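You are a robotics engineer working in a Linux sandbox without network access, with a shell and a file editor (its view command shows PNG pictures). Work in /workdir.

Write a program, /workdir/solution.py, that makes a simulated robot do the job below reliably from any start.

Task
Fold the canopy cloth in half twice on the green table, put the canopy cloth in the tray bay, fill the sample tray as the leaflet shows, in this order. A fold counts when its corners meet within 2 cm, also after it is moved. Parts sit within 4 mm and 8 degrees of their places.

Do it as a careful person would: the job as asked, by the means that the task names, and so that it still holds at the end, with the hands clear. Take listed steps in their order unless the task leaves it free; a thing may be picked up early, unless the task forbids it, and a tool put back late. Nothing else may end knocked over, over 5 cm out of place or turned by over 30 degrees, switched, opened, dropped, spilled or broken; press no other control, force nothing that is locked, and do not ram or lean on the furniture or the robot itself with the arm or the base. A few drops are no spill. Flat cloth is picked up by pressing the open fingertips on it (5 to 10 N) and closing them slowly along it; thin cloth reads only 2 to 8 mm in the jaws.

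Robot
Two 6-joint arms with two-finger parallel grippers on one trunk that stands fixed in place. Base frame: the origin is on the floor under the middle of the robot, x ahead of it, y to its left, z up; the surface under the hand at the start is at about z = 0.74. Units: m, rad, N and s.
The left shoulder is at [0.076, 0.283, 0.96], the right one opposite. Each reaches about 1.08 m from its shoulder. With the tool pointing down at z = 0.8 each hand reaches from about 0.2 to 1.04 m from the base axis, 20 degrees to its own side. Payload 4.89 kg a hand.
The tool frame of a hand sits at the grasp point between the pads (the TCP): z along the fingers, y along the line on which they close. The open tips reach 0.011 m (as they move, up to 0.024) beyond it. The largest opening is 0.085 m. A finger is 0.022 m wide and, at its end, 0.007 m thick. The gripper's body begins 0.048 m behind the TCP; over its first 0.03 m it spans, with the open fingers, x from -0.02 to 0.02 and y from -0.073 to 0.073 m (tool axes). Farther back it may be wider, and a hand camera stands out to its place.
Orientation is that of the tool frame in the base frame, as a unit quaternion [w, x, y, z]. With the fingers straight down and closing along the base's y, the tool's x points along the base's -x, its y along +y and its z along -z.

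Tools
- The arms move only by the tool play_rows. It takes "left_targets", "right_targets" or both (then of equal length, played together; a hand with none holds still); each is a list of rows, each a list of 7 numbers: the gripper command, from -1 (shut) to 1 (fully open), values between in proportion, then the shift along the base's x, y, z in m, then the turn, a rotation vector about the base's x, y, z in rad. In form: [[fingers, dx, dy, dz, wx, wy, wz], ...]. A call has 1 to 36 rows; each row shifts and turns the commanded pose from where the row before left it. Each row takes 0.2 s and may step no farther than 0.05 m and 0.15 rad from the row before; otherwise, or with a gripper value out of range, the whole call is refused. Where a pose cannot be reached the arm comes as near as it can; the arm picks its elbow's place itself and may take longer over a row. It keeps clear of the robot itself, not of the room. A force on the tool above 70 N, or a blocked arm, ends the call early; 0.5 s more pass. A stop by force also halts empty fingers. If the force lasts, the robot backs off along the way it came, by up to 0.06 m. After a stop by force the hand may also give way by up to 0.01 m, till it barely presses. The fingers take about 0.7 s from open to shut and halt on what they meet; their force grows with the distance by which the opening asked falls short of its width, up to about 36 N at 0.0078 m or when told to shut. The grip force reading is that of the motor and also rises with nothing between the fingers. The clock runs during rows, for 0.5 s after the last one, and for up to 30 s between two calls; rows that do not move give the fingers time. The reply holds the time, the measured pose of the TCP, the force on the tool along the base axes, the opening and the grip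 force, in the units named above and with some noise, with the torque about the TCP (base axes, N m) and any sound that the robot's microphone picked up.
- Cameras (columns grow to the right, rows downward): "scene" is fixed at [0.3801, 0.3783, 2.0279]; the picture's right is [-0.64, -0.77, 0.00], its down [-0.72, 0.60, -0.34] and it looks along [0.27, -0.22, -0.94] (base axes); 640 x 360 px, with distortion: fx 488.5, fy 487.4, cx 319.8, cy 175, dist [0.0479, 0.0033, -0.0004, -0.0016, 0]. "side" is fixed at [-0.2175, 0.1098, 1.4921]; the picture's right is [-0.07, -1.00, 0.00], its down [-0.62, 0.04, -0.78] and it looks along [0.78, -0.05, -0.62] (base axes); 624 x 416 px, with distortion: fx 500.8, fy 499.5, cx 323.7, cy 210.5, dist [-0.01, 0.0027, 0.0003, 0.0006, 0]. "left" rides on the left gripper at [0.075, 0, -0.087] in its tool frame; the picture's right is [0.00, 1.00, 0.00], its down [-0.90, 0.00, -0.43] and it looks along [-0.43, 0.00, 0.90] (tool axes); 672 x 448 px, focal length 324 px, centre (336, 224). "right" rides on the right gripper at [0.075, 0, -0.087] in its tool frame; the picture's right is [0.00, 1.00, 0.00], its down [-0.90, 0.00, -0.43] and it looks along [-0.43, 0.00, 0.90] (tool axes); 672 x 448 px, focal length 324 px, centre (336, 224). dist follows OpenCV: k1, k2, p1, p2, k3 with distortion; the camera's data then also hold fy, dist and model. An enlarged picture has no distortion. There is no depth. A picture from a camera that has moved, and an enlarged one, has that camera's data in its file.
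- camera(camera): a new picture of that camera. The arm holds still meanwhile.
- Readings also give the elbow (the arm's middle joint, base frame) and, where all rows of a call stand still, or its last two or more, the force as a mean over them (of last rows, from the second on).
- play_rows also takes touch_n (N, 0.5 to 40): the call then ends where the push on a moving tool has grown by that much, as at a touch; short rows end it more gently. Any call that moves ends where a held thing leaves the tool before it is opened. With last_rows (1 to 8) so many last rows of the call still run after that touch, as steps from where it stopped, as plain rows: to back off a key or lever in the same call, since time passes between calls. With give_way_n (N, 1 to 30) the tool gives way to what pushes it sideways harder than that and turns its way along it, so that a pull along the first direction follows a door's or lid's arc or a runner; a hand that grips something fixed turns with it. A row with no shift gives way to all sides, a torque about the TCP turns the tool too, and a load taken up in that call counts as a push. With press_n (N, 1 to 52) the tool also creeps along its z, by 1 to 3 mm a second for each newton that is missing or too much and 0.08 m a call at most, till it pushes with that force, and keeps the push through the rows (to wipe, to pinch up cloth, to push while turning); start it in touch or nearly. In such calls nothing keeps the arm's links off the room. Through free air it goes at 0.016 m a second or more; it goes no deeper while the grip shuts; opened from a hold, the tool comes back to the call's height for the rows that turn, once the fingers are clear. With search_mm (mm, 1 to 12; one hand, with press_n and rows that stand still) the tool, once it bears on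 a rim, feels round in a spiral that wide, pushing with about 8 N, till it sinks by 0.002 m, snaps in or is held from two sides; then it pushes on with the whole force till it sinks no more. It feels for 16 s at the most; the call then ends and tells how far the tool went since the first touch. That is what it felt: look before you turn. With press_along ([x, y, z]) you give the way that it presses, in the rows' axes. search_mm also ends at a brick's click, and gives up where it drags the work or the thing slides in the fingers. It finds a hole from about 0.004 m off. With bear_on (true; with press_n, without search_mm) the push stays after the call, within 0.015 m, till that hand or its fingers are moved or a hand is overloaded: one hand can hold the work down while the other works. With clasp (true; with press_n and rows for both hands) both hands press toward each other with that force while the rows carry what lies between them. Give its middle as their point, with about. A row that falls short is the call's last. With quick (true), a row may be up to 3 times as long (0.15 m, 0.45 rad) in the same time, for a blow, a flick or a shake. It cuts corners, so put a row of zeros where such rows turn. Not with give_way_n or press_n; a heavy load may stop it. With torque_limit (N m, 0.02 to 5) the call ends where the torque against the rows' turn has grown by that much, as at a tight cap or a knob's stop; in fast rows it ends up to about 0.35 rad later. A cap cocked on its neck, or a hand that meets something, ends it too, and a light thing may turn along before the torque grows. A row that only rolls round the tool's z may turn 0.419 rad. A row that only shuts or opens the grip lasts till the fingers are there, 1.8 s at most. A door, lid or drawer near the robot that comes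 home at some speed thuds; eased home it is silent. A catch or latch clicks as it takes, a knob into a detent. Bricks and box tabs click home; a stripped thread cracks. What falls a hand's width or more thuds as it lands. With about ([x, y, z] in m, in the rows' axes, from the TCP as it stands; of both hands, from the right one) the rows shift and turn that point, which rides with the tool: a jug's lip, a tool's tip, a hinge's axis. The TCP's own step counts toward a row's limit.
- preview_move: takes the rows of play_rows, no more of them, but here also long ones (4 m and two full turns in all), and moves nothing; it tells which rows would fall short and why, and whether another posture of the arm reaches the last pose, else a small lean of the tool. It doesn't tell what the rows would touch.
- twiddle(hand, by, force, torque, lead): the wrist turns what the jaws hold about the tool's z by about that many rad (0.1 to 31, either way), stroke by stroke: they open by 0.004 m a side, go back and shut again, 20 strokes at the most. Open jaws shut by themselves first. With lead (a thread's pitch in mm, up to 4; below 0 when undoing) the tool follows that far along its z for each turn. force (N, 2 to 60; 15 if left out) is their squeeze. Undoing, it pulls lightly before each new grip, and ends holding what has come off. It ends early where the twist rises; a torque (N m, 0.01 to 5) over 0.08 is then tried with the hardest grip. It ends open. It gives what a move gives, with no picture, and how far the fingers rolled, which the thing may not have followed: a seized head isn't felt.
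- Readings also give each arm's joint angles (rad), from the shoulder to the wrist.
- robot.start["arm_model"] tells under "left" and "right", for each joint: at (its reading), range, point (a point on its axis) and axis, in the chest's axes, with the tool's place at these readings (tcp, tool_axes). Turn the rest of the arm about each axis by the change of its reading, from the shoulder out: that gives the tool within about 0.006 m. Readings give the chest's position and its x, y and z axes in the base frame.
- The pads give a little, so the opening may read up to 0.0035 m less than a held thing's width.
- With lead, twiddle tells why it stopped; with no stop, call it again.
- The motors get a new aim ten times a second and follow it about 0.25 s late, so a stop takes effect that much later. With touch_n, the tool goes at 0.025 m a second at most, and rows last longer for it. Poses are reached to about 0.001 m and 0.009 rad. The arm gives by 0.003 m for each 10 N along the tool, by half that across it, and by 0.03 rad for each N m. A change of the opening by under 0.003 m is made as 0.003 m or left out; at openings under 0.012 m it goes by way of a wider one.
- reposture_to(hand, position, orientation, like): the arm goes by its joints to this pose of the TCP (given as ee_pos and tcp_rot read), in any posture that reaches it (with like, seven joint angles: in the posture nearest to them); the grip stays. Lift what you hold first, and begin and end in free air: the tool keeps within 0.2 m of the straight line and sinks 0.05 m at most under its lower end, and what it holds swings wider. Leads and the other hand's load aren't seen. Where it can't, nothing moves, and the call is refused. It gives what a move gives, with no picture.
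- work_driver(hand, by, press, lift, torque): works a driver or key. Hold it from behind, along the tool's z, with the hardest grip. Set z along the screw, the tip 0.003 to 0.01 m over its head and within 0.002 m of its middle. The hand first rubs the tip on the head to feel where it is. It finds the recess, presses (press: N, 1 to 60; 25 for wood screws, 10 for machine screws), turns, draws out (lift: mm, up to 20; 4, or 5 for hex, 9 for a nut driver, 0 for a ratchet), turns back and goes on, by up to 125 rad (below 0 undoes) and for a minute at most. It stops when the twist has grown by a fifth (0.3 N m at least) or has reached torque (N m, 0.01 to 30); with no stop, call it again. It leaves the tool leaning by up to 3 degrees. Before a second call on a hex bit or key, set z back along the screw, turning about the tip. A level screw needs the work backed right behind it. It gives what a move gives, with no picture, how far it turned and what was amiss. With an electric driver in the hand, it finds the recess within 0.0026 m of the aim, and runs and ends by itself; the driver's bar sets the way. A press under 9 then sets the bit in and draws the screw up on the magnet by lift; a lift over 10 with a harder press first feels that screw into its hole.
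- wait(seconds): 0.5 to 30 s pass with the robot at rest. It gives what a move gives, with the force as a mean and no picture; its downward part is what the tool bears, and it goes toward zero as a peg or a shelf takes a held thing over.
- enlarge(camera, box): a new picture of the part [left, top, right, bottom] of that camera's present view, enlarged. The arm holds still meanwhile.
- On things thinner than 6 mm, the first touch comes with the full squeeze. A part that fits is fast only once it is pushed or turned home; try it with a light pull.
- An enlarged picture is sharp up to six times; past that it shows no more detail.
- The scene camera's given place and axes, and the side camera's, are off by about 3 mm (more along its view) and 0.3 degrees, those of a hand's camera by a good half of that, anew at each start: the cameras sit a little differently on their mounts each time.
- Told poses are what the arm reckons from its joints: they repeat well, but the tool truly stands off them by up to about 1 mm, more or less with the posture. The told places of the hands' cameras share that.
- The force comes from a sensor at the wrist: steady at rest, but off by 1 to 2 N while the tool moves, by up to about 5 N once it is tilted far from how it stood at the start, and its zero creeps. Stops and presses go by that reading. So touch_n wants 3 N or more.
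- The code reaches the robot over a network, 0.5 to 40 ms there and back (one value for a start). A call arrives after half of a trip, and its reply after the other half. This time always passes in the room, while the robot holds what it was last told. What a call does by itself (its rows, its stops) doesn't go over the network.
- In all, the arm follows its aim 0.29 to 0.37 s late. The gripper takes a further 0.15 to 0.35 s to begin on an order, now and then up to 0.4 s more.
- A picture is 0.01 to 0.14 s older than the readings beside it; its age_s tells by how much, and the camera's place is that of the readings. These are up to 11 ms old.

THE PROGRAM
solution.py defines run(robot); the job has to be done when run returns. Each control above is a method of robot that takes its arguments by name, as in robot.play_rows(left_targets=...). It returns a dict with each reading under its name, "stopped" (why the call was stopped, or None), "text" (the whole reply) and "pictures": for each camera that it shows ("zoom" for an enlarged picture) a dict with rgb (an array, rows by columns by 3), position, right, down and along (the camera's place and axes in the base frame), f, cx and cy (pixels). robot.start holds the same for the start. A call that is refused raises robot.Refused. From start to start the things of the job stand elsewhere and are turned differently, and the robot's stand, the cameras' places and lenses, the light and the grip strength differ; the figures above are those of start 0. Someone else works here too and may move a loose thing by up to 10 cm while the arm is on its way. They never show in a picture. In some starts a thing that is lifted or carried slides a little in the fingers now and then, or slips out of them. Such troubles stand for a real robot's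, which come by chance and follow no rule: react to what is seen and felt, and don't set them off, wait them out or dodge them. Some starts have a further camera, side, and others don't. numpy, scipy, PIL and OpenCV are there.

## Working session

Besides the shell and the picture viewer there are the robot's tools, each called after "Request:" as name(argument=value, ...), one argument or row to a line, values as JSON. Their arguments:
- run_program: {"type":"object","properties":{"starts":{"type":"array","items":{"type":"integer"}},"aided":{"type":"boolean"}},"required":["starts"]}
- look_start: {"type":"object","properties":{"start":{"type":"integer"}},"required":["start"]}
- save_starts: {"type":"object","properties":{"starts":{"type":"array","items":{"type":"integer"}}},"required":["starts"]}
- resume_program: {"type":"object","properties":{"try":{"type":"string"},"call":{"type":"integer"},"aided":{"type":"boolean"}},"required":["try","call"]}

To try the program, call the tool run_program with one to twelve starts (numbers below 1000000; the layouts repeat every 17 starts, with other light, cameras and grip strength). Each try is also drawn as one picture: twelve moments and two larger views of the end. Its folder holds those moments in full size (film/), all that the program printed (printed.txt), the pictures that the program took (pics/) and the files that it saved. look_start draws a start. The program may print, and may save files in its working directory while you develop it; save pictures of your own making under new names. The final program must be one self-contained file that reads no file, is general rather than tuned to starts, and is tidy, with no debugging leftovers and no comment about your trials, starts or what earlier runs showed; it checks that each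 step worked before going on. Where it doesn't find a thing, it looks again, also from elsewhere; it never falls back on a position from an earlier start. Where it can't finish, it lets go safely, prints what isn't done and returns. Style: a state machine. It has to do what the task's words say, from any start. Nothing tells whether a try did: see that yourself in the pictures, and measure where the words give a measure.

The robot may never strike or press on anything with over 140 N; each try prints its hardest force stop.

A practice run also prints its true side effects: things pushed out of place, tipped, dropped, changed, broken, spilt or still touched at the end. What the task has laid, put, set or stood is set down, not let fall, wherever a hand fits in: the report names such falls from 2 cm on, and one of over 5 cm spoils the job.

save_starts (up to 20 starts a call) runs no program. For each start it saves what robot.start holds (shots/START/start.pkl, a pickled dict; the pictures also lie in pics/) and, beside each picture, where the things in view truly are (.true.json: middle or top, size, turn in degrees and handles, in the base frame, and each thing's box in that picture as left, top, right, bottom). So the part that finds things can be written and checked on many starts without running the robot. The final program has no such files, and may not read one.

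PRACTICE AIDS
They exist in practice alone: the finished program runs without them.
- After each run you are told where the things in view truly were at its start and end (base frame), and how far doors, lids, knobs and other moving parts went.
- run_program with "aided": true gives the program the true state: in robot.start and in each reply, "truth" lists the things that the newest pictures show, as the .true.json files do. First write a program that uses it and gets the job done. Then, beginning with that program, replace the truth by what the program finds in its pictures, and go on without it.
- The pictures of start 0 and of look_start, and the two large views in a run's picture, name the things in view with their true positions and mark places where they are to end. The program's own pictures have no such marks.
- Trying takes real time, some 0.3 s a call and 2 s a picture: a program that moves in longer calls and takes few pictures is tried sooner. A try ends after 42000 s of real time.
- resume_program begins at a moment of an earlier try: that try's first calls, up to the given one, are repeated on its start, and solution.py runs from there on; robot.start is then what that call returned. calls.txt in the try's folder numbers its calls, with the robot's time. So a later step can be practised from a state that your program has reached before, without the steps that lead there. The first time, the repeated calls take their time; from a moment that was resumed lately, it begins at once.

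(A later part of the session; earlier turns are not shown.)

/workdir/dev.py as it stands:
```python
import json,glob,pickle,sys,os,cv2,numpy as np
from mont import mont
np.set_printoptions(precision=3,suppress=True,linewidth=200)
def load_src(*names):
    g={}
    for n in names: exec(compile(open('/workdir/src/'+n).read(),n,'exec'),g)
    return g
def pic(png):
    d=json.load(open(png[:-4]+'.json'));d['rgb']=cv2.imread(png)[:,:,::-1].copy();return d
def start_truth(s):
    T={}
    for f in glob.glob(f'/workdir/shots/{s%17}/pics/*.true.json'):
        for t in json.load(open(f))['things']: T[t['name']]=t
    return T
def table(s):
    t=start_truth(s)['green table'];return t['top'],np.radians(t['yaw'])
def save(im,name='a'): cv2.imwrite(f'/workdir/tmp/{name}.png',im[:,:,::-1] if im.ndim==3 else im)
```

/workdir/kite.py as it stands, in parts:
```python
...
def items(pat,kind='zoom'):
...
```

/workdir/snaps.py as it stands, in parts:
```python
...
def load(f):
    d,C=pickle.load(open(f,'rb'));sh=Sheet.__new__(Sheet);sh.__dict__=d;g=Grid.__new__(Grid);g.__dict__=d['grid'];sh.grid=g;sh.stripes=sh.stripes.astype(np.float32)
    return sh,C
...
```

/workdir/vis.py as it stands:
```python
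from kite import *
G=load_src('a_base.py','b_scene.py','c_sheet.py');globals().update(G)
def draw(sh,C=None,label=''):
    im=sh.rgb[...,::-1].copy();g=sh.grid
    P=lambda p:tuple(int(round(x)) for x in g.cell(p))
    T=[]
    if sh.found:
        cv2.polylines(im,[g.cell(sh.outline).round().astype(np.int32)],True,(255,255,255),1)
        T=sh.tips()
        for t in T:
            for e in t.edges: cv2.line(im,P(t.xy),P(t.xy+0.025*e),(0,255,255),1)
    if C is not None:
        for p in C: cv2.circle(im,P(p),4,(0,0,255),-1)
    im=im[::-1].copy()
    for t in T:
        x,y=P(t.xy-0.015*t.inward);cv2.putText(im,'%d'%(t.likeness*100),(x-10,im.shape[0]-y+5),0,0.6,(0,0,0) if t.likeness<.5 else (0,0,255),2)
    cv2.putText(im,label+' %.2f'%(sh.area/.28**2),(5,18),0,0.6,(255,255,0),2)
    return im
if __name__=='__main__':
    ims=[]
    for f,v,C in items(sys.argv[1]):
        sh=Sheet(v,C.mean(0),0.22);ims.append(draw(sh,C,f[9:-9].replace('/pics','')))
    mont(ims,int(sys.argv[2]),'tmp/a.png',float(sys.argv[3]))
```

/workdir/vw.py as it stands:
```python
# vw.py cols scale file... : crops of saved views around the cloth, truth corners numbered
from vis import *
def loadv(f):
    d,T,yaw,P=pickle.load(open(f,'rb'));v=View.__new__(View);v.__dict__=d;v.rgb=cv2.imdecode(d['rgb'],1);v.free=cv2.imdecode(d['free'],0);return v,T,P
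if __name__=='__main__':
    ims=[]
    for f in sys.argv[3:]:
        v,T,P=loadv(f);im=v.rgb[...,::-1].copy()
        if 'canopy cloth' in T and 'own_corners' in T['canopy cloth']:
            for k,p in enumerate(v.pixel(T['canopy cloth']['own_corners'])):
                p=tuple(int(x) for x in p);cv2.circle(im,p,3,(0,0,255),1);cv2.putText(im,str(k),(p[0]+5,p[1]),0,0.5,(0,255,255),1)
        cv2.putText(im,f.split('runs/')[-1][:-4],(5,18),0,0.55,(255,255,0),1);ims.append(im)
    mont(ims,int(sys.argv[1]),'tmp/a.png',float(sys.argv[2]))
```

View /workdir/tmp/a.png

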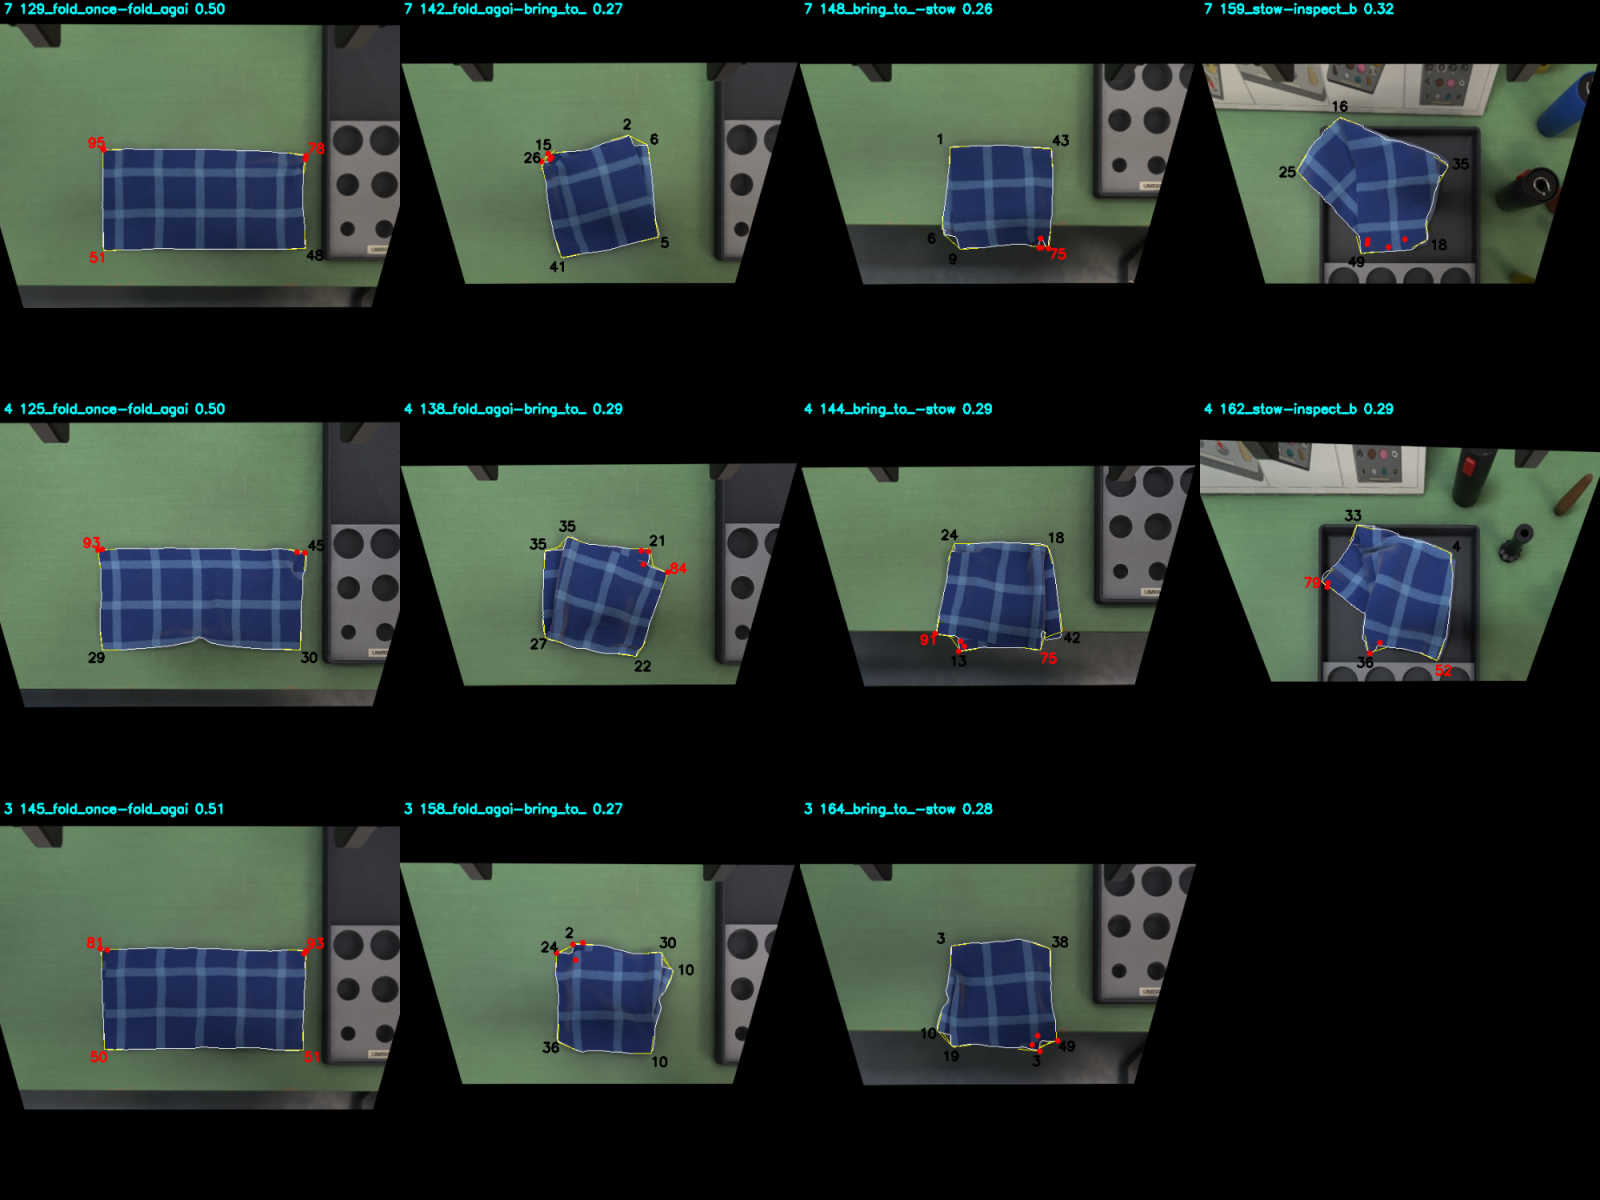

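View /workdir/tmp/b.png

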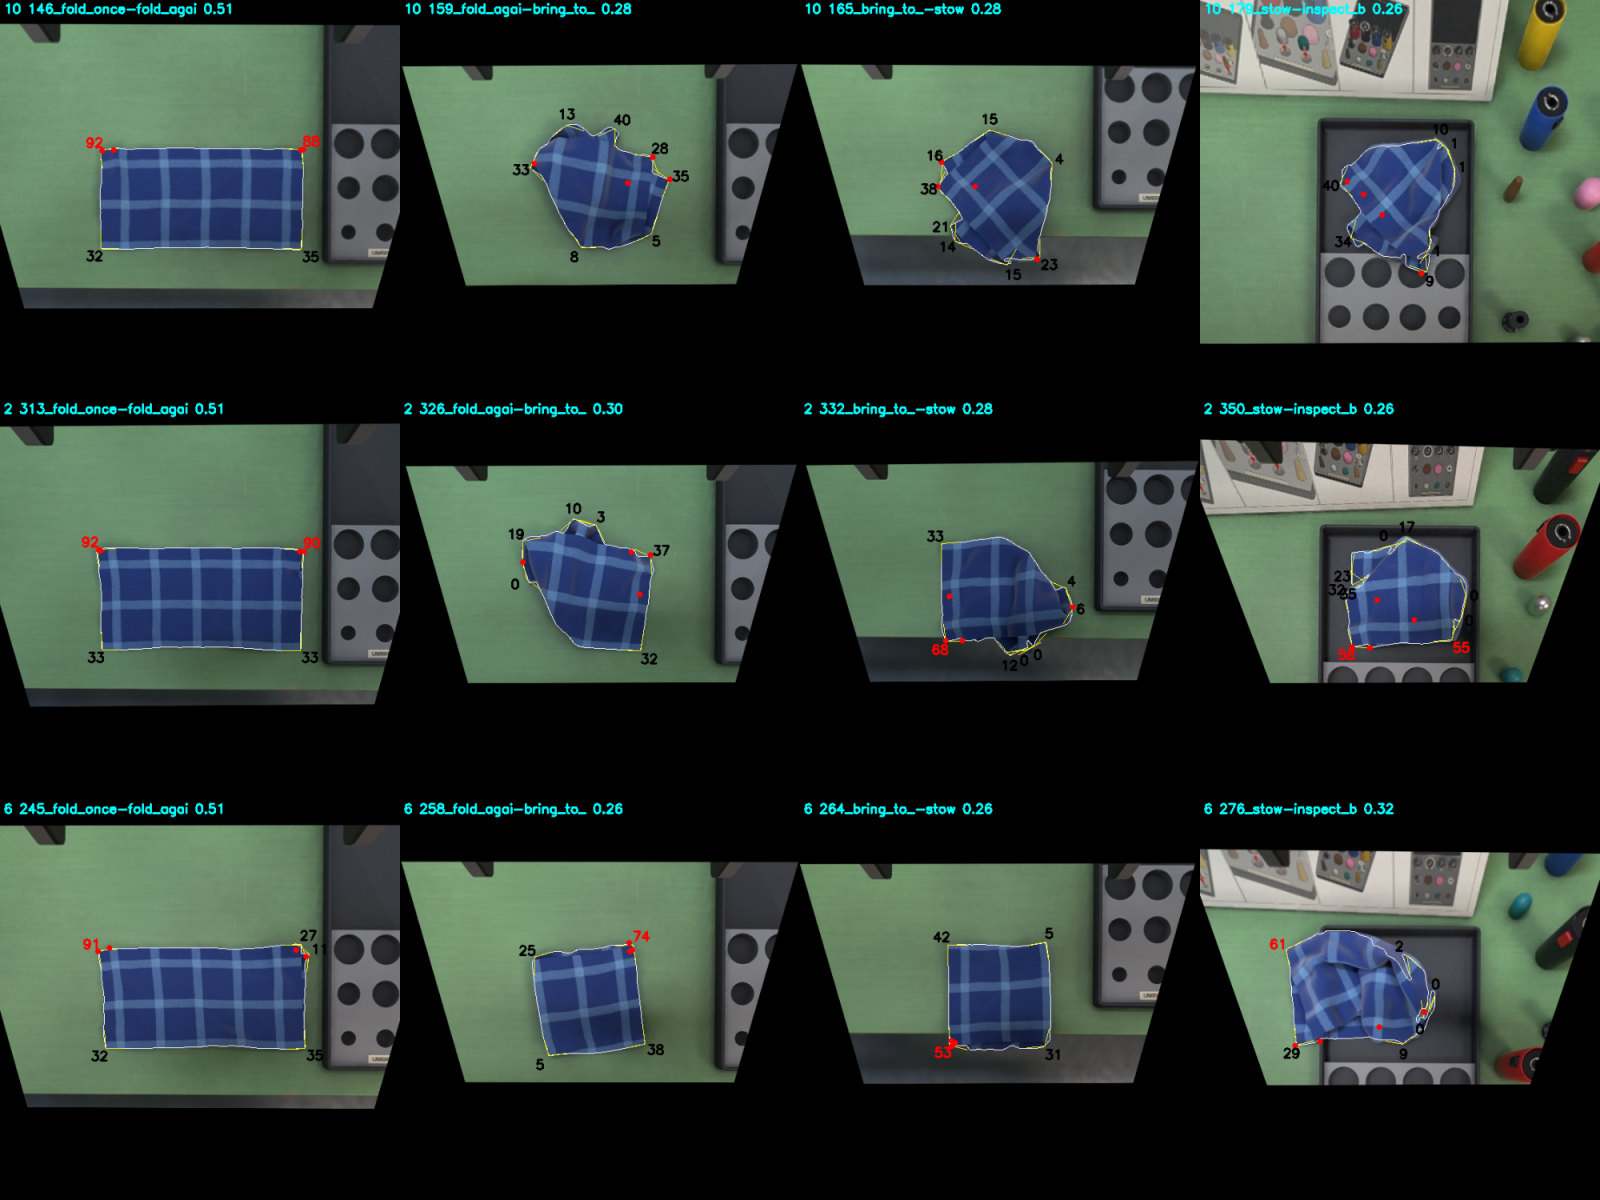

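```bash
cd /workdir; ls runs | head -30 | tr '\n' ' '; for r in 011 012 013 014; do echo; echo == $r; cat runs/${r}_start13/printed.txt | cut -c1-200 | tail -14; done; cat src/x_carry.py
```

```text
002_start0 002_start4 003_start4 004_start4 005_start13 005_start14 005_start4 006_start13 007_start0 007_start1 007_start16 007_start2 007_start5 007_start6 008_start13 009_start13 010_start13 011_start13 012_start13 013_start13 014_start13 015_start13 016_start13 017_start0 017_start16 017_start2 017_start4 017_start5 017_start6 018_start4 
== 011
1 cloth [[-58, -118, 8], [-56, -117, 14], [-56, -105, 17], [-59, -108, 13]] 0.25 0.02 {}
[[ 0.082 -0.115  0.006]
 [-0.056 -0.105  0.017]
 [-0.061 -0.251  0.01 ]
 [ 0.073 -0.252  0.01 ]]
4 touch t 178.8 r [ 0.006 -0.24   0.025] F [-0.5 -1.   2.2] w 0.0399 gf 0.8
5 pinch t 181.7 r [ 0.006 -0.238  0.026] F [ 0.3 -0.   9.1] w 0.0048 gf 19.0
6 lift t 182.6 r [ 0.006 -0.24   0.038] F [ 0.   0.  -0.4] w 0.0044 gf 18.5
8 cloth [[-22, -71, 94], [-32, -87, 101], [-41, -84, 93], [-36, -79, 92]] 0.1 0.197 {}
11 cloth [[230, 49, 6], [187, 32, 6], [194, 49, 6], [208, 50, 6]] 0.15 0.042 {}
15 cloth [[230, 49, 6], [186, 32, 5], [194, 49, 6], [208, 51, 6]] 0.16 0.042 {}

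== 012
1 cloth [[-58, -118, 8], [-56, -117, 14], [-56, -105, 17], [-59, -108, 13]] 0.25 0.02 {}
4 touch t 179.0 r [ 0.006 -0.242  0.025] F [-0.4 -0.3  1. ] w 0.032 gf 0.1
5 pinch t 182.7 r [ 0.006 -0.242  0.026] F [-0.5 -1.4  7.8] w 0.0027 gf 30.2
6 lift t 183.5 r [ 0.007 -0.243  0.039] F [-0.2  0.  -0.5] w 0.0024 gf 31.3
7 cloth [[-58, -126, 8], [-53, -139, 15], [-53, -116, 21], [-58, -118, 16]] 0.23 0.032 {}
9 cloth [[-48, -159, 47], [-49, -113, 65], [-54, -105, 49], [-52, -142, 43]] 0.09 0.194 {}
12 cloth [[173, -5, 9], [184, 36, 15], [179, 56, 8], [174, 28, 8]] 0.22 0.03 {}
16 cloth [[173, -8, 9], [184, 33, 10], [182, 54, 8], [176, 24, 8]] 0.23 0.035 {}

== 013
1 cloth [[-58, -118, 8], [-56, -117, 14], [-56, -105, 17], [-59, -108, 13]] 0.25 0.02 {}
[-0.061 -0.251  0.01   0.073 -0.252  0.01 ]
4  t 179.2 r [ 0.006 -0.21   0.019] F [-1.  -0.1  1.6] w 0.0704 gf 1.0
5  t 182.9 r [ 0.006 -0.313  0.018] F [-1.   1.2  3.2] w 0.0704 gf 0.5
7 cloth [[-59, -220, 8], [-57, -219, 14], [-57, -208, 17], [-59, -211, 13]] 0.25 0.02 {}
[-0.062 -0.354  0.01   0.073 -0.356  0.008]
9 cloth [[-59, -220, 8], [-57, -219, 14], [-57, -208, 17], [-59, -211, 13]] 0.25 0.02 {}
10  t 191.8 r [ 0.005 -0.358  0.006] F [-1.3  1.8  6.5] w 0.0452 gf 0.0
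11 cloth [[-59, -220, 8], [-57, -219, 14], [-57, -208, 17], [-59, -211, 13]] 0.25 0.02 {}
12  t 194.1 r [ 0.005 -0.363  0.006] F [  1.  -11.2   6.6] w 0.0027 gf 31.1
14 cloth [[-42, -276, 57], [-51, -244, 58], [-52, -248, 49], [-45, -258, 47]] 0.09 0.196 {}
14  t 197.3 r [ 0.006 -0.265  0.199] F [-1.5  0.2  1.4] w 0.0024 gf 30.9
17 cloth [[165, 0, 7], [164, 34, 7], [161, 41, 6], [165, 16, 7]] 0.24 0.029 {}
21 cloth [[165, -4, 6], [164, 31, 7], [161, 39, 6], [165, 14, 7]] 0.25 0.023 {}

== 014
11  t 205.2 r [-0.007 -0.362  0.007] F [  0.8 -10.4   6.5] w 0.0036 gf 12.3
13 cloth [[27, -291, 180], [44, -270, 196], [47, -272, 205], [48, -275, 197]] 0.1 0.206 {}
13  t 208.5 r [-0.006 -0.265  0.202] F [-1.1  0.   1.3] w 0.0032 gf 9.9
15 cloth [[274, -6, 177], [291, 16, 193], [293, 13, 202], [294, 11, 194]] 0.09 0.203 {}
  ! 16 the right forearm leant on something, up to 31 N
  ! 16 hardest press of base, trunk or arm so far: 31 N
17 cloth [[285, -95, 11], [291, -90, 35], [293, -97, 41], [291, -100, 28]] 0.24 0.044 {}
17  t 216.1 r [ 0.239 -0.091  0.04 ] F [-1.5  0.4  4. ] w 0.0032 gf 10.2
  ! 18 the right forearm leant on something, up to 32 N
  ! 18 hardest press of base, trunk or arm so far: 32 N
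  ! 19 the right forearm leant on something, up to 30 N
  ! 19 hardest press of base, trunk or arm so far: 32 N
  ! 20 hardest press of base, trunk or arm so far: 32 N
21 cloth [[292, -96, 9], [294, -94, 22], [292, -104, 26], [295, -101, 22]] 0.26 0.026 {}
def box(rig):
    O=rig.frame.from_base(rig.T['canopy cloth']['corners'])
    return O
def edge(rig):
    O=box(rig)
    O=O[np.argsort(O[:,1])[:2]];O=O[np.argsort(O[:,0])];print(O.ravel())
    return O.mean(0)[:2],unit((O[1]-O[0])[:2])
def run(robot):
    rig=DRig(robot);rig.truth_frame()
    rig.cl()
    m,d=edge(rig);c=box(rig).mean(0)[:2]
    rig.go('left',over(rig,'left',[-0.3,-0.35,0.3]))
    h='right'
    p=Pose(at(c,0.03),heading(d)+np.pi)
    rig.go(h,p.moved(0.1*UP),p,jaws=0.07)
    rig.go(h,p.moved(-0.025*UP),touch_n=3);rig.rep(h)
    goal=np.array([-0.02,-0.33-0.03+0.068]);n=24
    mid=np.array([-0.02,-0.2])
    rig.play({h:[rig.row(h)]*2+[rig.row(h,at((mid-c)/n,0),(0,0,(-np.pi-heading(d))/n))]*n+[rig.row(h,at((goal-mid)/8,0))]*8+[rig.row(h)]},press_n=3);rig.rep(h)
    rig.go(h,rig.pose(h).moved(0.08*UP))
    rig.cl(h)
    m,d=edge(rig)
    yaw=np.pi
    x=m[0]+0.015
    rig.go(h,tipped(rig,h,[x,-0.42,0.1],yaw,(0,0.8)),tipped(rig,h,[x,-0.40,0.004],yaw,(0,1.35)),jaws=0.045)
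    rig.go(h,tipped(rig,h,[x,-0.337,0.004],yaw,(0,1.35)),speed=0.05);rig.rep(h)
    rig.cl(h)
    rig.play({h:[rig.row(h,jaws=x) for x in (0.03,0.015,0,0)]});rig.jaws[h]=0;rig.rep(h)
    rig.go(h,*[tipped(rig,h,[x,y,z],yaw,(0,l)) for y,z,l in ((-0.33,0.05,1.1),(-0.26,0.18,0.5))],speed=0.1)
    rig.cl('side');rig.rep(h)
    rig.go(h,tipped(rig,h,[0.24,0.03,0.18],yaw,(0,0.5)))
    rig.cl('side')
    rig.go(h,*[tipped(rig,h,[0.24,y,z],yaw,(0,l)) for y,z,l in [(0.025,0.125,0.5),(-0.04,0.055,0.75),(-0.075,0.02,0.9)]],speed=0.06)
    rig.cl(h);rig.rep(h)
    rig.set_jaws({h:0.018})
    rig.go(h,*[tipped(rig,h,[0.24,y,z],yaw,(0,l)) for y,z,l in [(-0.1,0.04,0.9),(-0.11,0.12,0.3)]])
    v=look(rig,h,[0.225,-0.03],0.18)
```

```bash
cd /workdir; python3 vw.py 3 0.7 runs/022_start7/view_136_left.pkl runs/022_start4/view_132_left.pkl runs/022_start3/view_152_left.pkl runs/022_start10/view_153_left.pkl runs/022_start2/view_320_left.pkl runs/022_start1/view_256_left.pkl; for s in 7 4 3 10 2 1 6; do echo == $s; awk '/STATE fold_again/{f=1} /STATE bring_to_edge/{f=0} f' runs/022_start$s/notes.txt | grep -E ' l \[' | cut -c1-80 | sed -n '4,8p'; done
```

```text
== 7
133 285 l [ -47. -201.    2.] F[-1.  0.  2.] w40.3 ['touch_n']
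134 291 l [ -47. -201.    3.] F[-1. -1.  8.] w2.9 ['press_n', 'press_along']
135 292 l [ -47. -201.   18.] F[-1.  0.  0.] w2.9 []
137 298 l [-42. -80. 170.] F[-1.  0.  0.] w2.9 []
138 302 l [ -43. -271.    9.] F[0. 0. 1.] w2.9 []
== 4
129 276 l [ -54. -198.    1.] F[ 0. -1.  2.] w40.3 ['touch_n']
130 284 l [ -54. -198.    2.] F[ 1. -0. 10.] w4.3 ['press_n', 'press_along']
131 286 l [ -55. -199.   18.] F[ 0. -0. -1.] w2.6 []
133 291 l [-46. -80. 171.] F[-0. -0. -0.] w2.6 []
134 295 l [ -46. -269.    9.] F[1. 0. 1.] w2.3 []
== 3
149 309 l [ -47. -200.    1.] F[-0.  0.  2.] w39.9 ['touch_n']
150 314 l [ -49. -199.    2.] F[-2.  0.  8.] w2.1 ['press_n', 'press_along']
151 315 l [ -47. -201.   16.] F[-0.  0. -0.] w2.1 []
153 320 l [-44. -79. 171.] F[-0.  0. -1.] w2.1 []
154 324 l [ -44. -270.    8.] F[-1.  0. -1.] w2.1 []
== 10
150 313 l [ -51. -199.    2.] F[ 0. -0.  3.] w40.1 ['touch_n']
151 321 l [ -51. -198.    3.] F[0. 1. 8.] w5.3 ['press_n', 'press_along']
152 322 l [ -51. -199.   19.] F[ 0. -0.  0.] w1.7 []
154 328 l [-44. -80. 170.] F[ 1.  0. -0.] w1.7 []
155 332 l [ -46. -270.    9.] F[1. 4. 1.] w1.7 []
== 2
317 702 l [ -50. -199.    0.] F[-0. -0.  1.] w40.3 ['touch_n']
318 706 l [ -50. -198.    2.] F[ 1. -1. 10.] w1.5 ['press_n', 'press_along']
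319 707 l [ -50. -199.   17.] F[-1. -0. -1.] w1.5 []
321 712 l [-42. -80. 170.] F[-0. -0. -1.] w1.5 []
322 717 l [ -42. -270.    8.] F[0. 0. 1.] w1.9 []
== 1
253 542 l [ -53. -200.    0.] F[0. 0. 3.] w40.0 ['touch_n']
254 550 l [ -53. -199.    1.] F[ 0.  0. 10.] w5.2 ['press_n', 'press_along']
255 552 l [ -52. -200.   16.] F[ 0.  0. -0.] w2.4 []
257 557 l [-44. -79. 170.] F[1. 0. 2.] w2.4 []
258 561 l [ -45. -270.    8.] F[2. 2. 6.] w2.4 []
== 6
249 523 l [ -49. -199.    1.] F[0. 1. 2.] w40.3 ['touch_n']
250 528 l [ -49. -198.    2.] F[-2.  1. 10.] w2.4 ['press_n', 'press_along']
251 530 l [ -49. -199.   18.] F[ 0.  0. -0.] w2.4 []
253 535 l [-41. -80. 170.] F[-0. -0. -0.] w1.9 []
254 539 l [ -41. -270.    8.] F[ 2. -1.  0.] w1.9 []
```

View /workdir/tmp/a.png

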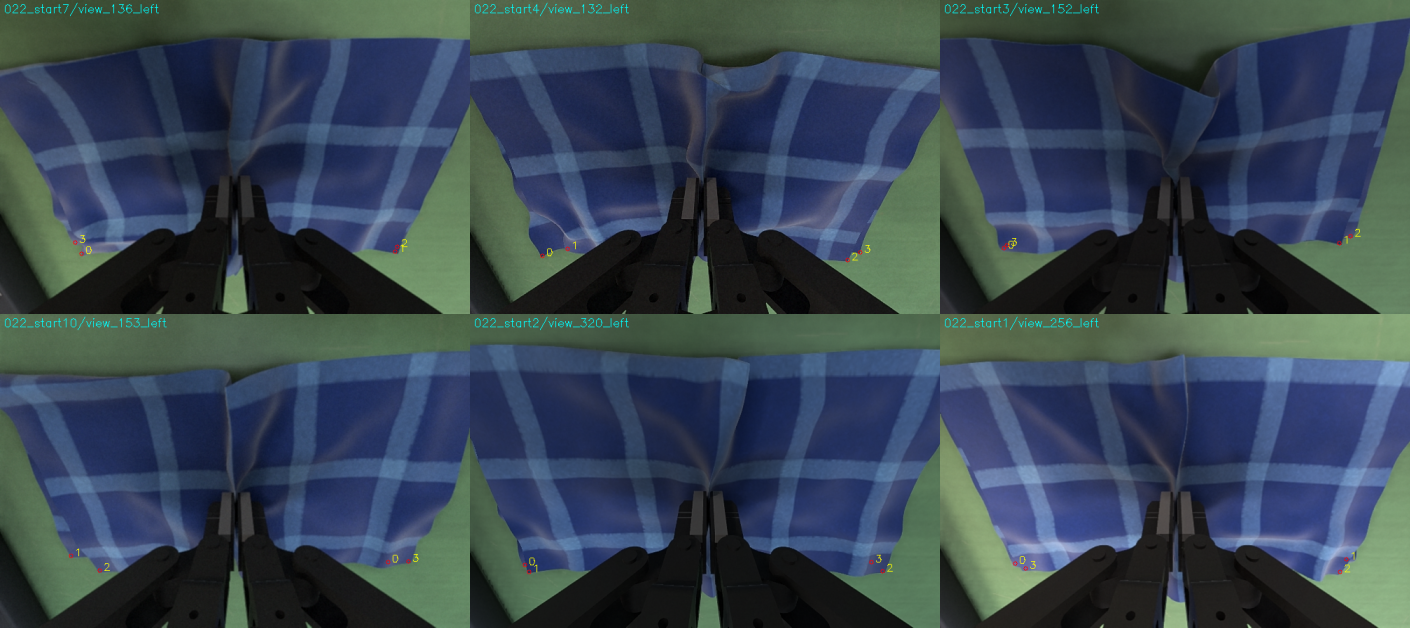

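```bash
cd /workdir
tail -45 runs/019_start4/solution.py | cut -c1-200; cat src/b_scene.py | sed -n 95,232p; grep -m1 'STATE inspect_flat' -A3 runs/022_start7/notes.txt | cut -c1-300; cat build.sh; cat vis.py | head -30
```

```text
        print(s.n, round(s.last['time']), *a, file=s.notes, flush=True)
    def call(s, c, **k):
        r = Rig.call(s, c, **k); s.n += 1
        for t in r.get('truth') or []: s.T[t['name']] = t
        if r.get('pictures'): s.log.append((s.n, r.get('truth'), {k: v for k, v in s.last.items() if k not in ('pictures', 'text', 'truth', 'arm_model')})); pickle.dump(s.log, open('log.pkl', 'wb'))
        if c == 'play_rows':
            s.note(' '.join('%s %s F%s w%.1f' % (h[0], (s.tip(h) * 1000).round(), s.force(h).round(), s.width(h) * 1000) for h in HANDS if h + '_targets' in k), [x for x in k if 'targets' not in x])
            for l in r['text'].split('\n'):
                if not l.startswith(('time', 'left_', 'right_', 'chest', 'left joints', 'right joints')) and 'as much as was asked' not in l: s.note('  !', l[:170])
        return r
    def corners(s):
        return s.frame.from_base(s.T['canopy cloth']['own_corners'])
    def cloth(s):
        c = s.T['canopy cloth']
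        return '%s %s %s' % ((s.corners() * 1000).round().astype(int).tolist(), c['lies_open'], round(c['top_z'] - .74, 3))
    def snap(s, sh, tag):
        s.note('SNAP', tag, s.cloth() if 'canopy cloth' in s.T else '')
        pickle.dump((sh.__dict__ | {'grid': sh.grid.__dict__, 'stripes': sh.stripes.astype(np.float16)}, s.corners() if 'canopy cloth' in s.T else None), open('snap_%03d_%s.pkl' % (s.n, tag), 'wb'))
def park(rig):
    root=rig.frame.from_base(rig.arms['right'].root);p=at(root[:2]+0.55*unit(np.array([0.3,-0.12])-root[:2]),0.28)
    return rig.tipped('right',p,rig.bearing('right',p))
def look(rig,xy,tag):
    for k in range(3):
        rig.move({'left':[rig.facing('left',at(xy,0),0.6)],'right':[park(rig)]},jaws={'left':JAW_MAX})
        sh=Sheet(rig.view('left',(121,0,551,287)),xy,0.27)
        if sh.whole: break
        xy=sh.middle
    rig.snap(sh,tag);return sh
def run(robot):
    rig=DRig(robot);rig.truth_frame();S=Spreader(rig)
    sh=look(rig,[-0.05,-0.15],'start')
    for rep in range(2):
        a,b=sorted(sorted(sh.tips(),key=lambda t:-t.xy[1])[:2],key=lambda t:t.xy[0])
        g=S.grips(sh,a,b);S.pinch(g)
        xs={h:rig.tip(h)[0] for h in HANDS};xs['left']+=0.008
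        def line(pts,**k):
            return rig.move({h:[rig.tipped(h,[xs[h],y,z],g[h].lay_yaw,(0,l)) for y,z,l in pts] for h in HANDS},**k)
        line([(-0.1,0.15,0),(-0.2,0.32,0),(-0.27,0.32,0)])
        rig.go('left',rig.pose('left').moved([-0.06,0,0]),touch_n=4)
        xs['left']=rig.tip('left')[0]+0.001
        line([(-0.39,0.31,0),(-0.385,0.13,0)]);rig.note(rig.view('scene') and rig.cloth())
        line([(-0.33,0.06,0),(-0.2,0.04,0),(-0.046,0.03,0),(-0.052,0.02,0)],speed=0.13)
        for hand in HANDS: S.touch_down({hand: rig.pose(hand).moved(-0.02 * UP)})
        S.work_jaws(g, 0.0, PINCH + 0.01, 4);S.leave(HANDS)
        sh=look(rig,[-0.05,-0.15],'combed');print('combed',rig.cloth())
def align(frame, view, layers, reaches, tolerance):
    """Fits the frame to edges; layers are (edges, image, least step). Gives it with the number that fit."""
    misfit = np.array([])
    for reach in reaches:
        found = [edges.find(view, image, frame, reach, least) for edges, image, least in layers]
        edges, pixels = Edges.joined([e for e, _ in found]), np.vstack([p for _, p in found])
        if len(pixels) < 10:
            return frame, 0
        fit = optimize.least_squares(
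            lambda v: np.append(edges.misfit(view, pixels, frame.nudged(*v)), 0.02 * v * [1, 1, 0.1]),
            np.zeros(3), loss="cauchy", f_scale=max(tolerance / 2, reach / 8))
        frame, misfit = frame.nudged(*fit.x), fit.fun[:-3]
    return frame, int((np.abs(misfit) < tolerance).sum())


def find_table(views):
    """The frame at the middle of the table's top, y away from the robot, or None."""
    grid = Grid([-0.4, -1.2], [2.0, 1.2], 0.008)
    points = grid.points(TABLE_HEIGHT)
    evidence = sum(view.shows(points) * np.where(view.sample(points, greenness(view.rgb)) > 0.5, 1.0, -0.4)
                   for view in views)
    layers = [(evidence, lambda p: inside(p, TABLE))]
    _, _, yaw = locate(grid, layers, 0.7, np.radians(np.arange(0, 180, 3)))
    score, xy, yaw = locate(grid, layers, 0.7, yaw + np.radians(np.arange(-2, 2.1, 0.5)))
    if score < 0.15:
        return None
    return Frame(at(xy, TABLE_HEIGHT), wrap(yaw + np.pi * (xy @ left_of(toward(yaw)) < 0)))


def table_error(view):
    """How the table's edges lie off the view's frame, or None if too little of them is seen."""
    x, y = TABLE / 2
    corners = [(-x, y), (-x, -y), (x, -y), (x, y)]
    edges = Edges.joined([Edges.line(a, b, 0.0, int(norm(np.subtract(a, b)) * 100)) for a, b in zip(corners, corners[1:])])
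    hidden_side = ((view.eye - edges.points) * edges.normals).sum(1) > -0.02
    edges = Edges(edges.points[hidden_side], edges.normals[hidden_side])
    frame, count = align(Frame([0, 0, 0], 0), view, [(edges, greenness(view.rgb), 0.3)], (0.025, 0.01), 0.002)
    return frame if count >= 25 else None


def find_leaflet(view):
    """Blocks for the standing leaflet, which leans back from its foot; none if it is not seen."""
    grid = Grid(-TABLE / 2, TABLE / 2, 0.004)
    points = grid.points()
    colours = log_colours(view.sample(points), 0.7)
    table = view.shows(points) & (view.sample(points, greenness(view.rgb)) > 0.7)
    paper = view.shows(points) & (np.ptp(colours, axis=-1) < 0.25) & (colours[..., 0] > np.median(colours[table][:, 0]) + 0.15)
    labels, count = ndimage.label(ndimage.binary_opening(ndimage.binary_fill_holes(paper), iterations=2) & (points[..., 1] > 0))
    sizes = np.bincount(labels.ravel(), minlength=2)[1:]
    if sizes.max() * grid.step ** 2 < 0.004:
        return {}
    x, y = points[labels == sizes.argmax() + 1][:, :2].T
    foot = np.percentile(y, 0.5) - 0.003
    left, right = np.percentile(x[y < foot + 0.03], [0, 100]) + [-0.01, 0.01]
    return {f"leaflet {k}": Block([(left + right) / 2, foot + back + 0.1], [right - left, 0.2], top)
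            for k, (back, top) in enumerate(((0.0, 0.07), (0.035, 0.14), (0.07, 0.27)))}


class Tray:
    """Where the sample tray lies, and which of its sockets are still open."""

    def __init__(self):
        self.frame = None
        self.open = set(range(len(SOCKETS)))

    def place(self, xy, z=0.0):
        return self.frame.to_base(at(xy, z))

    def block(self):
        return Block(self.frame.origin, TRAY, RIM, self.frame.yaw)

    def plate_edges(self):
        label = [(-0.0483, -0.165), (-0.0483, -0.1768), (0.0483, -0.1768), (0.0483, -0.165)]
        return Edges.joined([Edges.ring(*SOCKETS[k], PLATE) for k in self.open]
                            + [Edges.line((0.09, 0.0034), (-0.09, 0.0034), PLATE, 36)]
                            + [Edges.line(a, b, PLATE, 8) for a, b in zip(label, label[1:] + label[:1])])

    def rim_edges(self, view):
        x, y = TRAY / 2
        sides = []
        for start, end in (((-x, 0.01 - y), (-x, y - 0.01)), ((x, y - 0.01), (x, 0.01 - y)),
                           ((x - 0.01, -y), (0.01 - x, -y))):
            side = Edges.line(start, end, 0.0, 16)
            if (self.frame.from_base(view.eye) - side.points[0]) @ side.normals[0] < 0:
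                side.points[:, 2] = RIM - 0.001
            sides.append(side)
        return Edges.joined(sides)

    def search(self, view):
        """Looks for the tray all over the table."""
        grid = Grid(-TABLE / 2 - 0.03, TABLE / 2, 0.004)
        points = grid.points(PLATE)
        seen = view.shows(points)
        green = seen * (2 * view.sample(points, greenness(view.rgb)) - 1)
        light = view.sample(points, brightness(view.rgb))
        detail = seen * np.clip((light - cv2.GaussianBlur(light, (0, 0), 5)) / 0.06, -1, 1)

        def outline(p):
            return 3.0 * (inside(p, TRAY + 0.04) & ~inside(p, TRAY + 0.01)) - inside(p, TRAY)

        def plate(p):
            holes = sum(np.linalg.norm(p - SOCKETS[k][0], axis=-1) < SOCKETS[k][1] for k in self.open)
            return inside(p, (0.2, 0.18), (0, -0.085)) - 2.5 * holes - inside(p, (0.2, 0.03), (0, 0.02))

        _, xy, yaw = locate(grid, [(green, outline), (detail, plate)], 0.24, np.radians(np.arange(-180, 180, 4)))
        known, self.frame = self.frame, Frame(at(xy, 0), yaw)
        if self.follow(view, (0.01, 0.005, 0.003)):
            return True
        self.frame = known
        return False

    def follow(self, view, reaches=(0.005, 0.0025)):
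        """Refines the tray's place; False if the picture does not show it near where it was."""
        light, green = brightness(view.rgb), greenness(view.rgb)
        plate = self.plate_edges()
        frame, count = align(self.frame, view, [(plate, light, 0.04), (self.rim_edges(view), green, 0.3)], reaches, 0.001)
        if count < max(30, 0.45 * view.shows(frame.to_base(plate.points)).sum()):
            return False
        self.frame = frame
        return True

    def calibrate(self, views):
        """How the camera of these views truly sits on its mount, from how they show the sockets."""
        rings = Edges.joined([Edges.ring(*SOCKETS[k], PLATE) for k in self.open])
        found = [(view, *rings.find(view, brightness(view.rgb), self.frame, 0.003, 0.04))
                 for view in views if self.follow(view, (0.008, 0.004))]
        if len(found) < 3:
            return np.zeros(6)
        spread = np.array([0.002] * 3 + [0.004] * 3 + [0.02, 0.02, 0.05, 0.001])

        def misfit(v):
            frame = self.frame.nudged(*v[6:])
            return np.concatenate([edges.misfit(view.remounted(v[:6]), pixels, frame) / 0.0015
                                   for view, edges, pixels in found] + [v / spread])

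        fit = optimize.least_squares(misfit, np.zeros(10), x_scale=spread, loss="soft_l1")
        self.frame = self.frame.nudged(*fit.x[6:9])
        return fit.x[:6]
21 30 STATE inspect_flat {'left': array([ 0.002,  0.002,  0.   ,  0.   , -0.001, -0.   ]), 'right': array([0., 0., 0., 0., 0., 0.])}
22 33 r [ 536. -143.  312.] F[-0. -0. -0.] w85.1 []
23 36 l [ -25. -198.  486.] F[ 0. -1. -0.] w85.1 []
24 36 SNAP calibrate-inspect_f [[-193, -206, 12], [-91, -157, 1], [-34, -64, 1], [-148, -56, 1]] top53 pairs[108, 114, 214] area0.31 sides [170.  98. 180. 186.] flaws [ 66. 117. 114.  86.]
#!/bin/bash
# build.sh a b c -> solution.py ; stdin appended if "-" is given
cd /workdir/src; cat "$@" > /workdir/solution.py; python3 -m py_compile /workdir/solution.py
from kite import *
G=load_src('a_base.py','b_scene.py','c_sheet.py');globals().update(G)
def draw(sh,C=None,label=''):
    im=sh.rgb[...,::-1].copy();g=sh.grid
    P=lambda p:tuple(int(round(x)) for x in g.cell(p))
    T=[]
    if sh.found:
        cv2.polylines(im,[g.cell(sh.outline).round().astype(np.int32)],True,(255,255,255),1)
        T=sh.tips()
        for t in T:
            for e in t.edges: cv2.line(im,P(t.xy),P(t.xy+0.025*e),(0,255,255),1)
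    if C is not None:
        for p in C: cv2.circle(im,P(p),4,(0,0,255),-1)
    im=im[::-1].copy()
    for t in T:
        x,y=P(t.xy-0.015*t.inward);cv2.putText(im,'%d'%(t.likeness*100),(x-10,im.shape[0]-y+5),0,0.6,(0,0,0) if t.likeness<.5 else (0,0,255),2)
    cv2.putText(im,label+' %.2f'%(sh.area/.28**2),(5,18),0,0.6,(255,255,0),2)
    return im
if __name__=='__main__':
    ims=[]
    for f,v,C in items(sys.argv[1]):
        sh=Sheet(v,C.mean(0),0.22);ims.append(draw(sh,C,f[9:-9].replace('/pics','')))
    mont(ims,int(sys.argv[2]),'tmp/a.png',float(sys.argv[3]))
```

```bash
cd /workdir; cat fake2.py; grep -n "arm_model" runs/019_start4/solution.py | cut -c1-200; sed -n '125,131p' runs/022_start7/calls.txt | cut -c1-150;  sed -n '122,127p' runs/022_start4/calls.txt | cut -c1-150; grep -B1 -A3 'SNAP fold_once' runs/022_start7/notes.txt | cut -c1-120
```

```text
# dry run with a rendered flat scene: python3 fake2.py START...
from fake import *
g={};exec(compile(open('/workdir/solution.py').read(),'solution.py','exec'),g)
os.chdir('/workdir/tmp')
for n in map(int,sys.argv[1:]):
    F=g['Frame'](*table(n));TF=g['Frame']([.225,-.118,0],0);box=[None]
    def render(d):
        v=g['View'](d,F);u=np.stack(np.meshgrid(np.arange(672),np.arange(448)),-1);ins=g['inside'];P=v.ground(u);im=np.zeros((448,672,3),np.uint8)+70
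        im[ins(P,(1.2,.68))]=(110,150,105);im[ins(P,(.42,.3),(.11,.26))]=220
        Q=TF.from_base(v.ground(u,.018));im[ins(Q,(.212,.37))]=(60,63,72);im[ins(Q,(.2,.182),(0,-.0875))]=130
        for c,r in g['SOCKETS']: im[np.linalg.norm(Q[...,:2]-c,axis=-1)<r]=50
        now=getattr(J,'now','')
        c,sz={'fold_again':((-.05,-.21),(.28,.14)),'bring_to_edge':((-.04,-.21),(.14,.14)),'stow':((-.01,-.297),(.14,.14)),'inspect_bay':((.225,-.026),(.14,.14))}.get(now,((-.05,-.17),(.28,.28) if J.tries['spread']>1 else (.2,.26)))
        m=ins(P,sz,c)
        if sz[0]==.28 and sz[1]==.28 and not J.smoothed and now=='inspect_flat': m&=np.abs(P[...,:2]-c).sum(-1)<.255
        im[m]=(35,50,120);return cv2.GaussianBlur(im,(0,0),.7)
    fk=Fake(n,render);fk.st['left_width']=fk.st['right_width']=.085
    old=fk.play_rows
    def pr(**k):
        r=old(**k)
        for h in ('left','right'):
            fk.st[h+'_width']=r[h+'_width']=max(r[h+'_width'],.004)
            if h+'_targets' in k:
                J.rig.last=r;p=J.rig.pose(h)
                if J.rig.frame.yaw and not J.rig.reaches(h,p): print('   unreachable',J.now,h,p.p,J.rig.posture(h,p)[:2])
        return r
    fk.play_rows=pr
    J=g['DJob'](fk);J.rig.T={};print('start',n);J.run();print(round(fk.st['time']),'s',J.rig.n,'calls',{k:(b.centre-b.half).round(2).tolist() for k,b in J.rig.blocks.items() if k in('leaflet 0','tray')})
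227:        model = start["arm_model"][hand]
771:        if r.get('pictures'): s.log.append((s.n, r.get('truth'), {k: v for k, v in s.last.items() if k not in ('pictures', 'text', 'truth', 'arm_model')})); pickle.dump(s.log, open('log.pkl', 'wb'
125 268.6 s play_rows
126 270.9 s play_rows
127 274.4 s play_rows
128 279.0 s play_rows
129 279.0 s enlarge
130 281.2 s play_rows
131 281.3 s camera
122 261.0 s play_rows
123 266.0 s play_rows
124 270.4 s play_rows
125 270.4 s enlarge
126 272.5 s play_rows
127 272.5 s camera
128 279 l [ -53. -215.  344.] F[-1. -0.  0.] w85.1 []
129 279 SNAP fold_once-fold_agai [[97, -148, 5], [-187, -140, 6], [-189, -138, 1], [95, -153, 1]] top14 pairs[5, 6, 286]
129 279 LAY left [0.  0.8]
130 281 l [ -48. -202.  140.] F[-1.  0.  1.] w40.3 []
131 281 CENTRE [ 1. -0.  0.] lean [0. 0.] [[97, -148, 5], [-187, -140, 6], [-189, -138, 1], [95, -153, 1]] top14 pairs[5
```

```bash
cd /workdir; cp -r src src_022; python3 - <<'E'
import pickle,glob,numpy as np
np.set_printoptions(precision=4,suppress=True,linewidth=200)
for s in (0,1,2,3,4,5,6,7,8,10,14,16):
    f=sorted(glob.glob('runs/022_start%d/view_*'%s))[1]
    d,T,yaw,P=pickle.load(open(f,'rb'))
    if s==0: print({k:list(v) for k,v in T.items() if 'table' in k or 'tray' in k});print(T.keys())
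    print(s,round(np.degrees(yaw),2),[(k,v.get('centre',v.get('top')),v.get('turn_deg',v.get('turn'))) for k,v in T.items() if k in('green table','sample tray')])
E
cat fake.py | head -60
```

```text
{'green table': ['name', 'top', 'size', 'yaw'], 'tray bay': ['name', 'top', 'size', 'yaw'], 'sample tray': ['name', 'centre', 'size', 'yaw', 'tilt', 'foot_top_z']}
dict_keys(['canopy cloth', 'green table', 'tray bay', 'red sample handle', 'black sample handle', 'blue sample handle', 'yellow sample handle', 'black sample runner', 'white sample runner', 'brown sample knob', 'pink sample knob', 'brown sample ferrule', 'gold sample ferrule', 'silver sample finial', 'teal sample finial', 'sample tray'])
0 -134.63 [('green table', array([ 0.0007, -0.0036,  0.    ]), None), ('sample tray', array([ 0.2248, -0.1224,  0.012 ]), None)]
1 -134.98 [('green table', array([-0.0026,  0.0021,  0.    ]), None), ('sample tray', array([ 0.2222, -0.1153,  0.012 ]), None)]
2 -89.54 [('green table', array([0.002 , 0.0041, 0.    ]), None), ('sample tray', array([ 0.2261, -0.1157,  0.012 ]), None)]
3 -134.76 [('green table', array([-0.0022,  0.0022,  0.    ]), None), ('sample tray', array([ 0.2222, -0.1162,  0.012 ]), None)]
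4 -89.95 [('green table', array([-0.0048,  0.004 ,  0.    ]), None)]
5 -134.85 [('green table', array([-0.0044, -0.0021,  0.    ]), None), ('sample tray', array([ 0.2195, -0.1208,  0.012 ]), None)]
6 -89.78 [('green table', array([ 0.0001, -0.0039,  0.    ]), None)]
7 -134.71 [('green table', array([-0.0014,  0.0078,  0.    ]), None), ('sample tray', array([ 0.2229, -0.1107,  0.012 ]), None)]
8 -134.59 [('green table', array([-0.0006, -0.0091,  0.    ]), None), ('sample tray', array([ 0.2234, -0.1281,  0.012 ]), None)]
10 -89.39 [('green table', array([-0.0007,  0.0042,  0.    ]), None)]
14 -134.79 [('green table', array([-0.0046,  0.0021,  0.    ]), None), ('sample tray', array([ 0.2198, -0.1161,  0.012 ]), None)]
16 -134.73 [('green table', array([ 0.0016, -0.0035,  0.    ]), None), ('sample tray', array([ 0.2259, -0.122 ,  0.012 ]), None)]
# kinematic stand-in for the robot: catches crashes before a real try
from dev import *
from scipy.spatial.transform import Rotation as R
class Refused(Exception): pass
class Fake:
    Refused=Refused
    def __init__(s,n,render):
        s.start=pickle.load(open(f'/workdir/shots/{n}/start.pkl','rb'));s.start['truth']=list(start_truth(n).values());s.st={k:v for k,v in s.start.items() if k not in('pictures','truth','arm_model')};s.render=render;s.st['text']=''
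    def out(s,**k): return dict(s.st,stopped=None,**k)
    def play_rows(s,left_targets=None,right_targets=None,**k):
        for h,rows in (('left',left_targets),('right',right_targets)):
            if rows is None: continue
            assert 1<=len(rows)<=36
            p=np.array(s.st[h+'_ee_pos']);w,x,y,z=s.st[h+'_tcp_rot'];r=R.from_quat([x,y,z,w])
            for row in rows:
                assert k.get('quick') or np.linalg.norm(row[1:4])<=0.05 and np.linalg.norm(row[4:])<=0.15,row
                f=0.4 if 'touch_n' in k else 1
                p=p+f*np.array(row[1:4]);r=R.from_rotvec(row[4:])*r;s.st[h+'_width']=max((row[0]+1)/2*0.085,0.002)
            x,y,z,w=r.as_quat();s.st[h+'_tcp_rot']=[w,x,y,z];s.st[h+'_ee_pos']=list(p)
        s.st['time']+=0.2*len(left_targets or right_targets)+0.5
        return s.out()
    def wait(s,seconds): return s.out()
    def shot(s,h,box=None):
        p=np.array(s.st[h+'_ee_pos']);w,x,y,z=s.st[h+'_tcp_rot'];r=R.from_quat([x,y,z,w])
        d=dict(position=p+r.apply([.075,0,-.087]),right=r.apply([0,1,0]),down=r.apply([-.902,0,-.431]),along=r.apply([-.431,0,.902]),f=324.,cx=336.,cy=224.)
        if box is not None:
            k=672/(box[2]-box[0]);d.update(f=324*k,cx=(336-box[0])*k,cy=(224-box[1])*k)
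        d['rgb']=np.zeros((448,672,3),np.uint8);d['rgb']=s.render(d);return d
    def camera(s,camera):
        return s.out(pictures={camera:s.shot(camera) if camera in('left','right') else s.start['pictures'][camera]})
    def enlarge(s,camera,box): return s.out(pictures={'zoom':s.shot(camera,box) if camera in('left','right') else s.start['pictures'][camera]})
if __name__=='__main__':
    g={};exec(compile(open('/workdir/solution.py').read(),'solution.py','exec'),g)
    import kite
    L=list(kite.items('007*'));os.chdir('/workdir/tmp')
    for n,i in zip(map(int,sys.argv[1:]),(1,4,9,14,0,3)):
        F=g['Frame'](*table(n));src=L[i][1]
        if os.environ.get('PIC'): f='/workdir/'+os.environ['PIC'];src=g['View'](pic(f),g['Frame'](*table(int(f.split('start')[1].split('/')[0]))))
        def render(d):
            v=g['View'](d,F);u=np.stack(np.meshgrid(np.arange(672),np.arange(448)),-1);P=v.ground(u)
            im=src.sample(P);im[im.sum(2)==0]=(110,140,105);return im
        print('start',n);g['run'](Fake(n,render))
```

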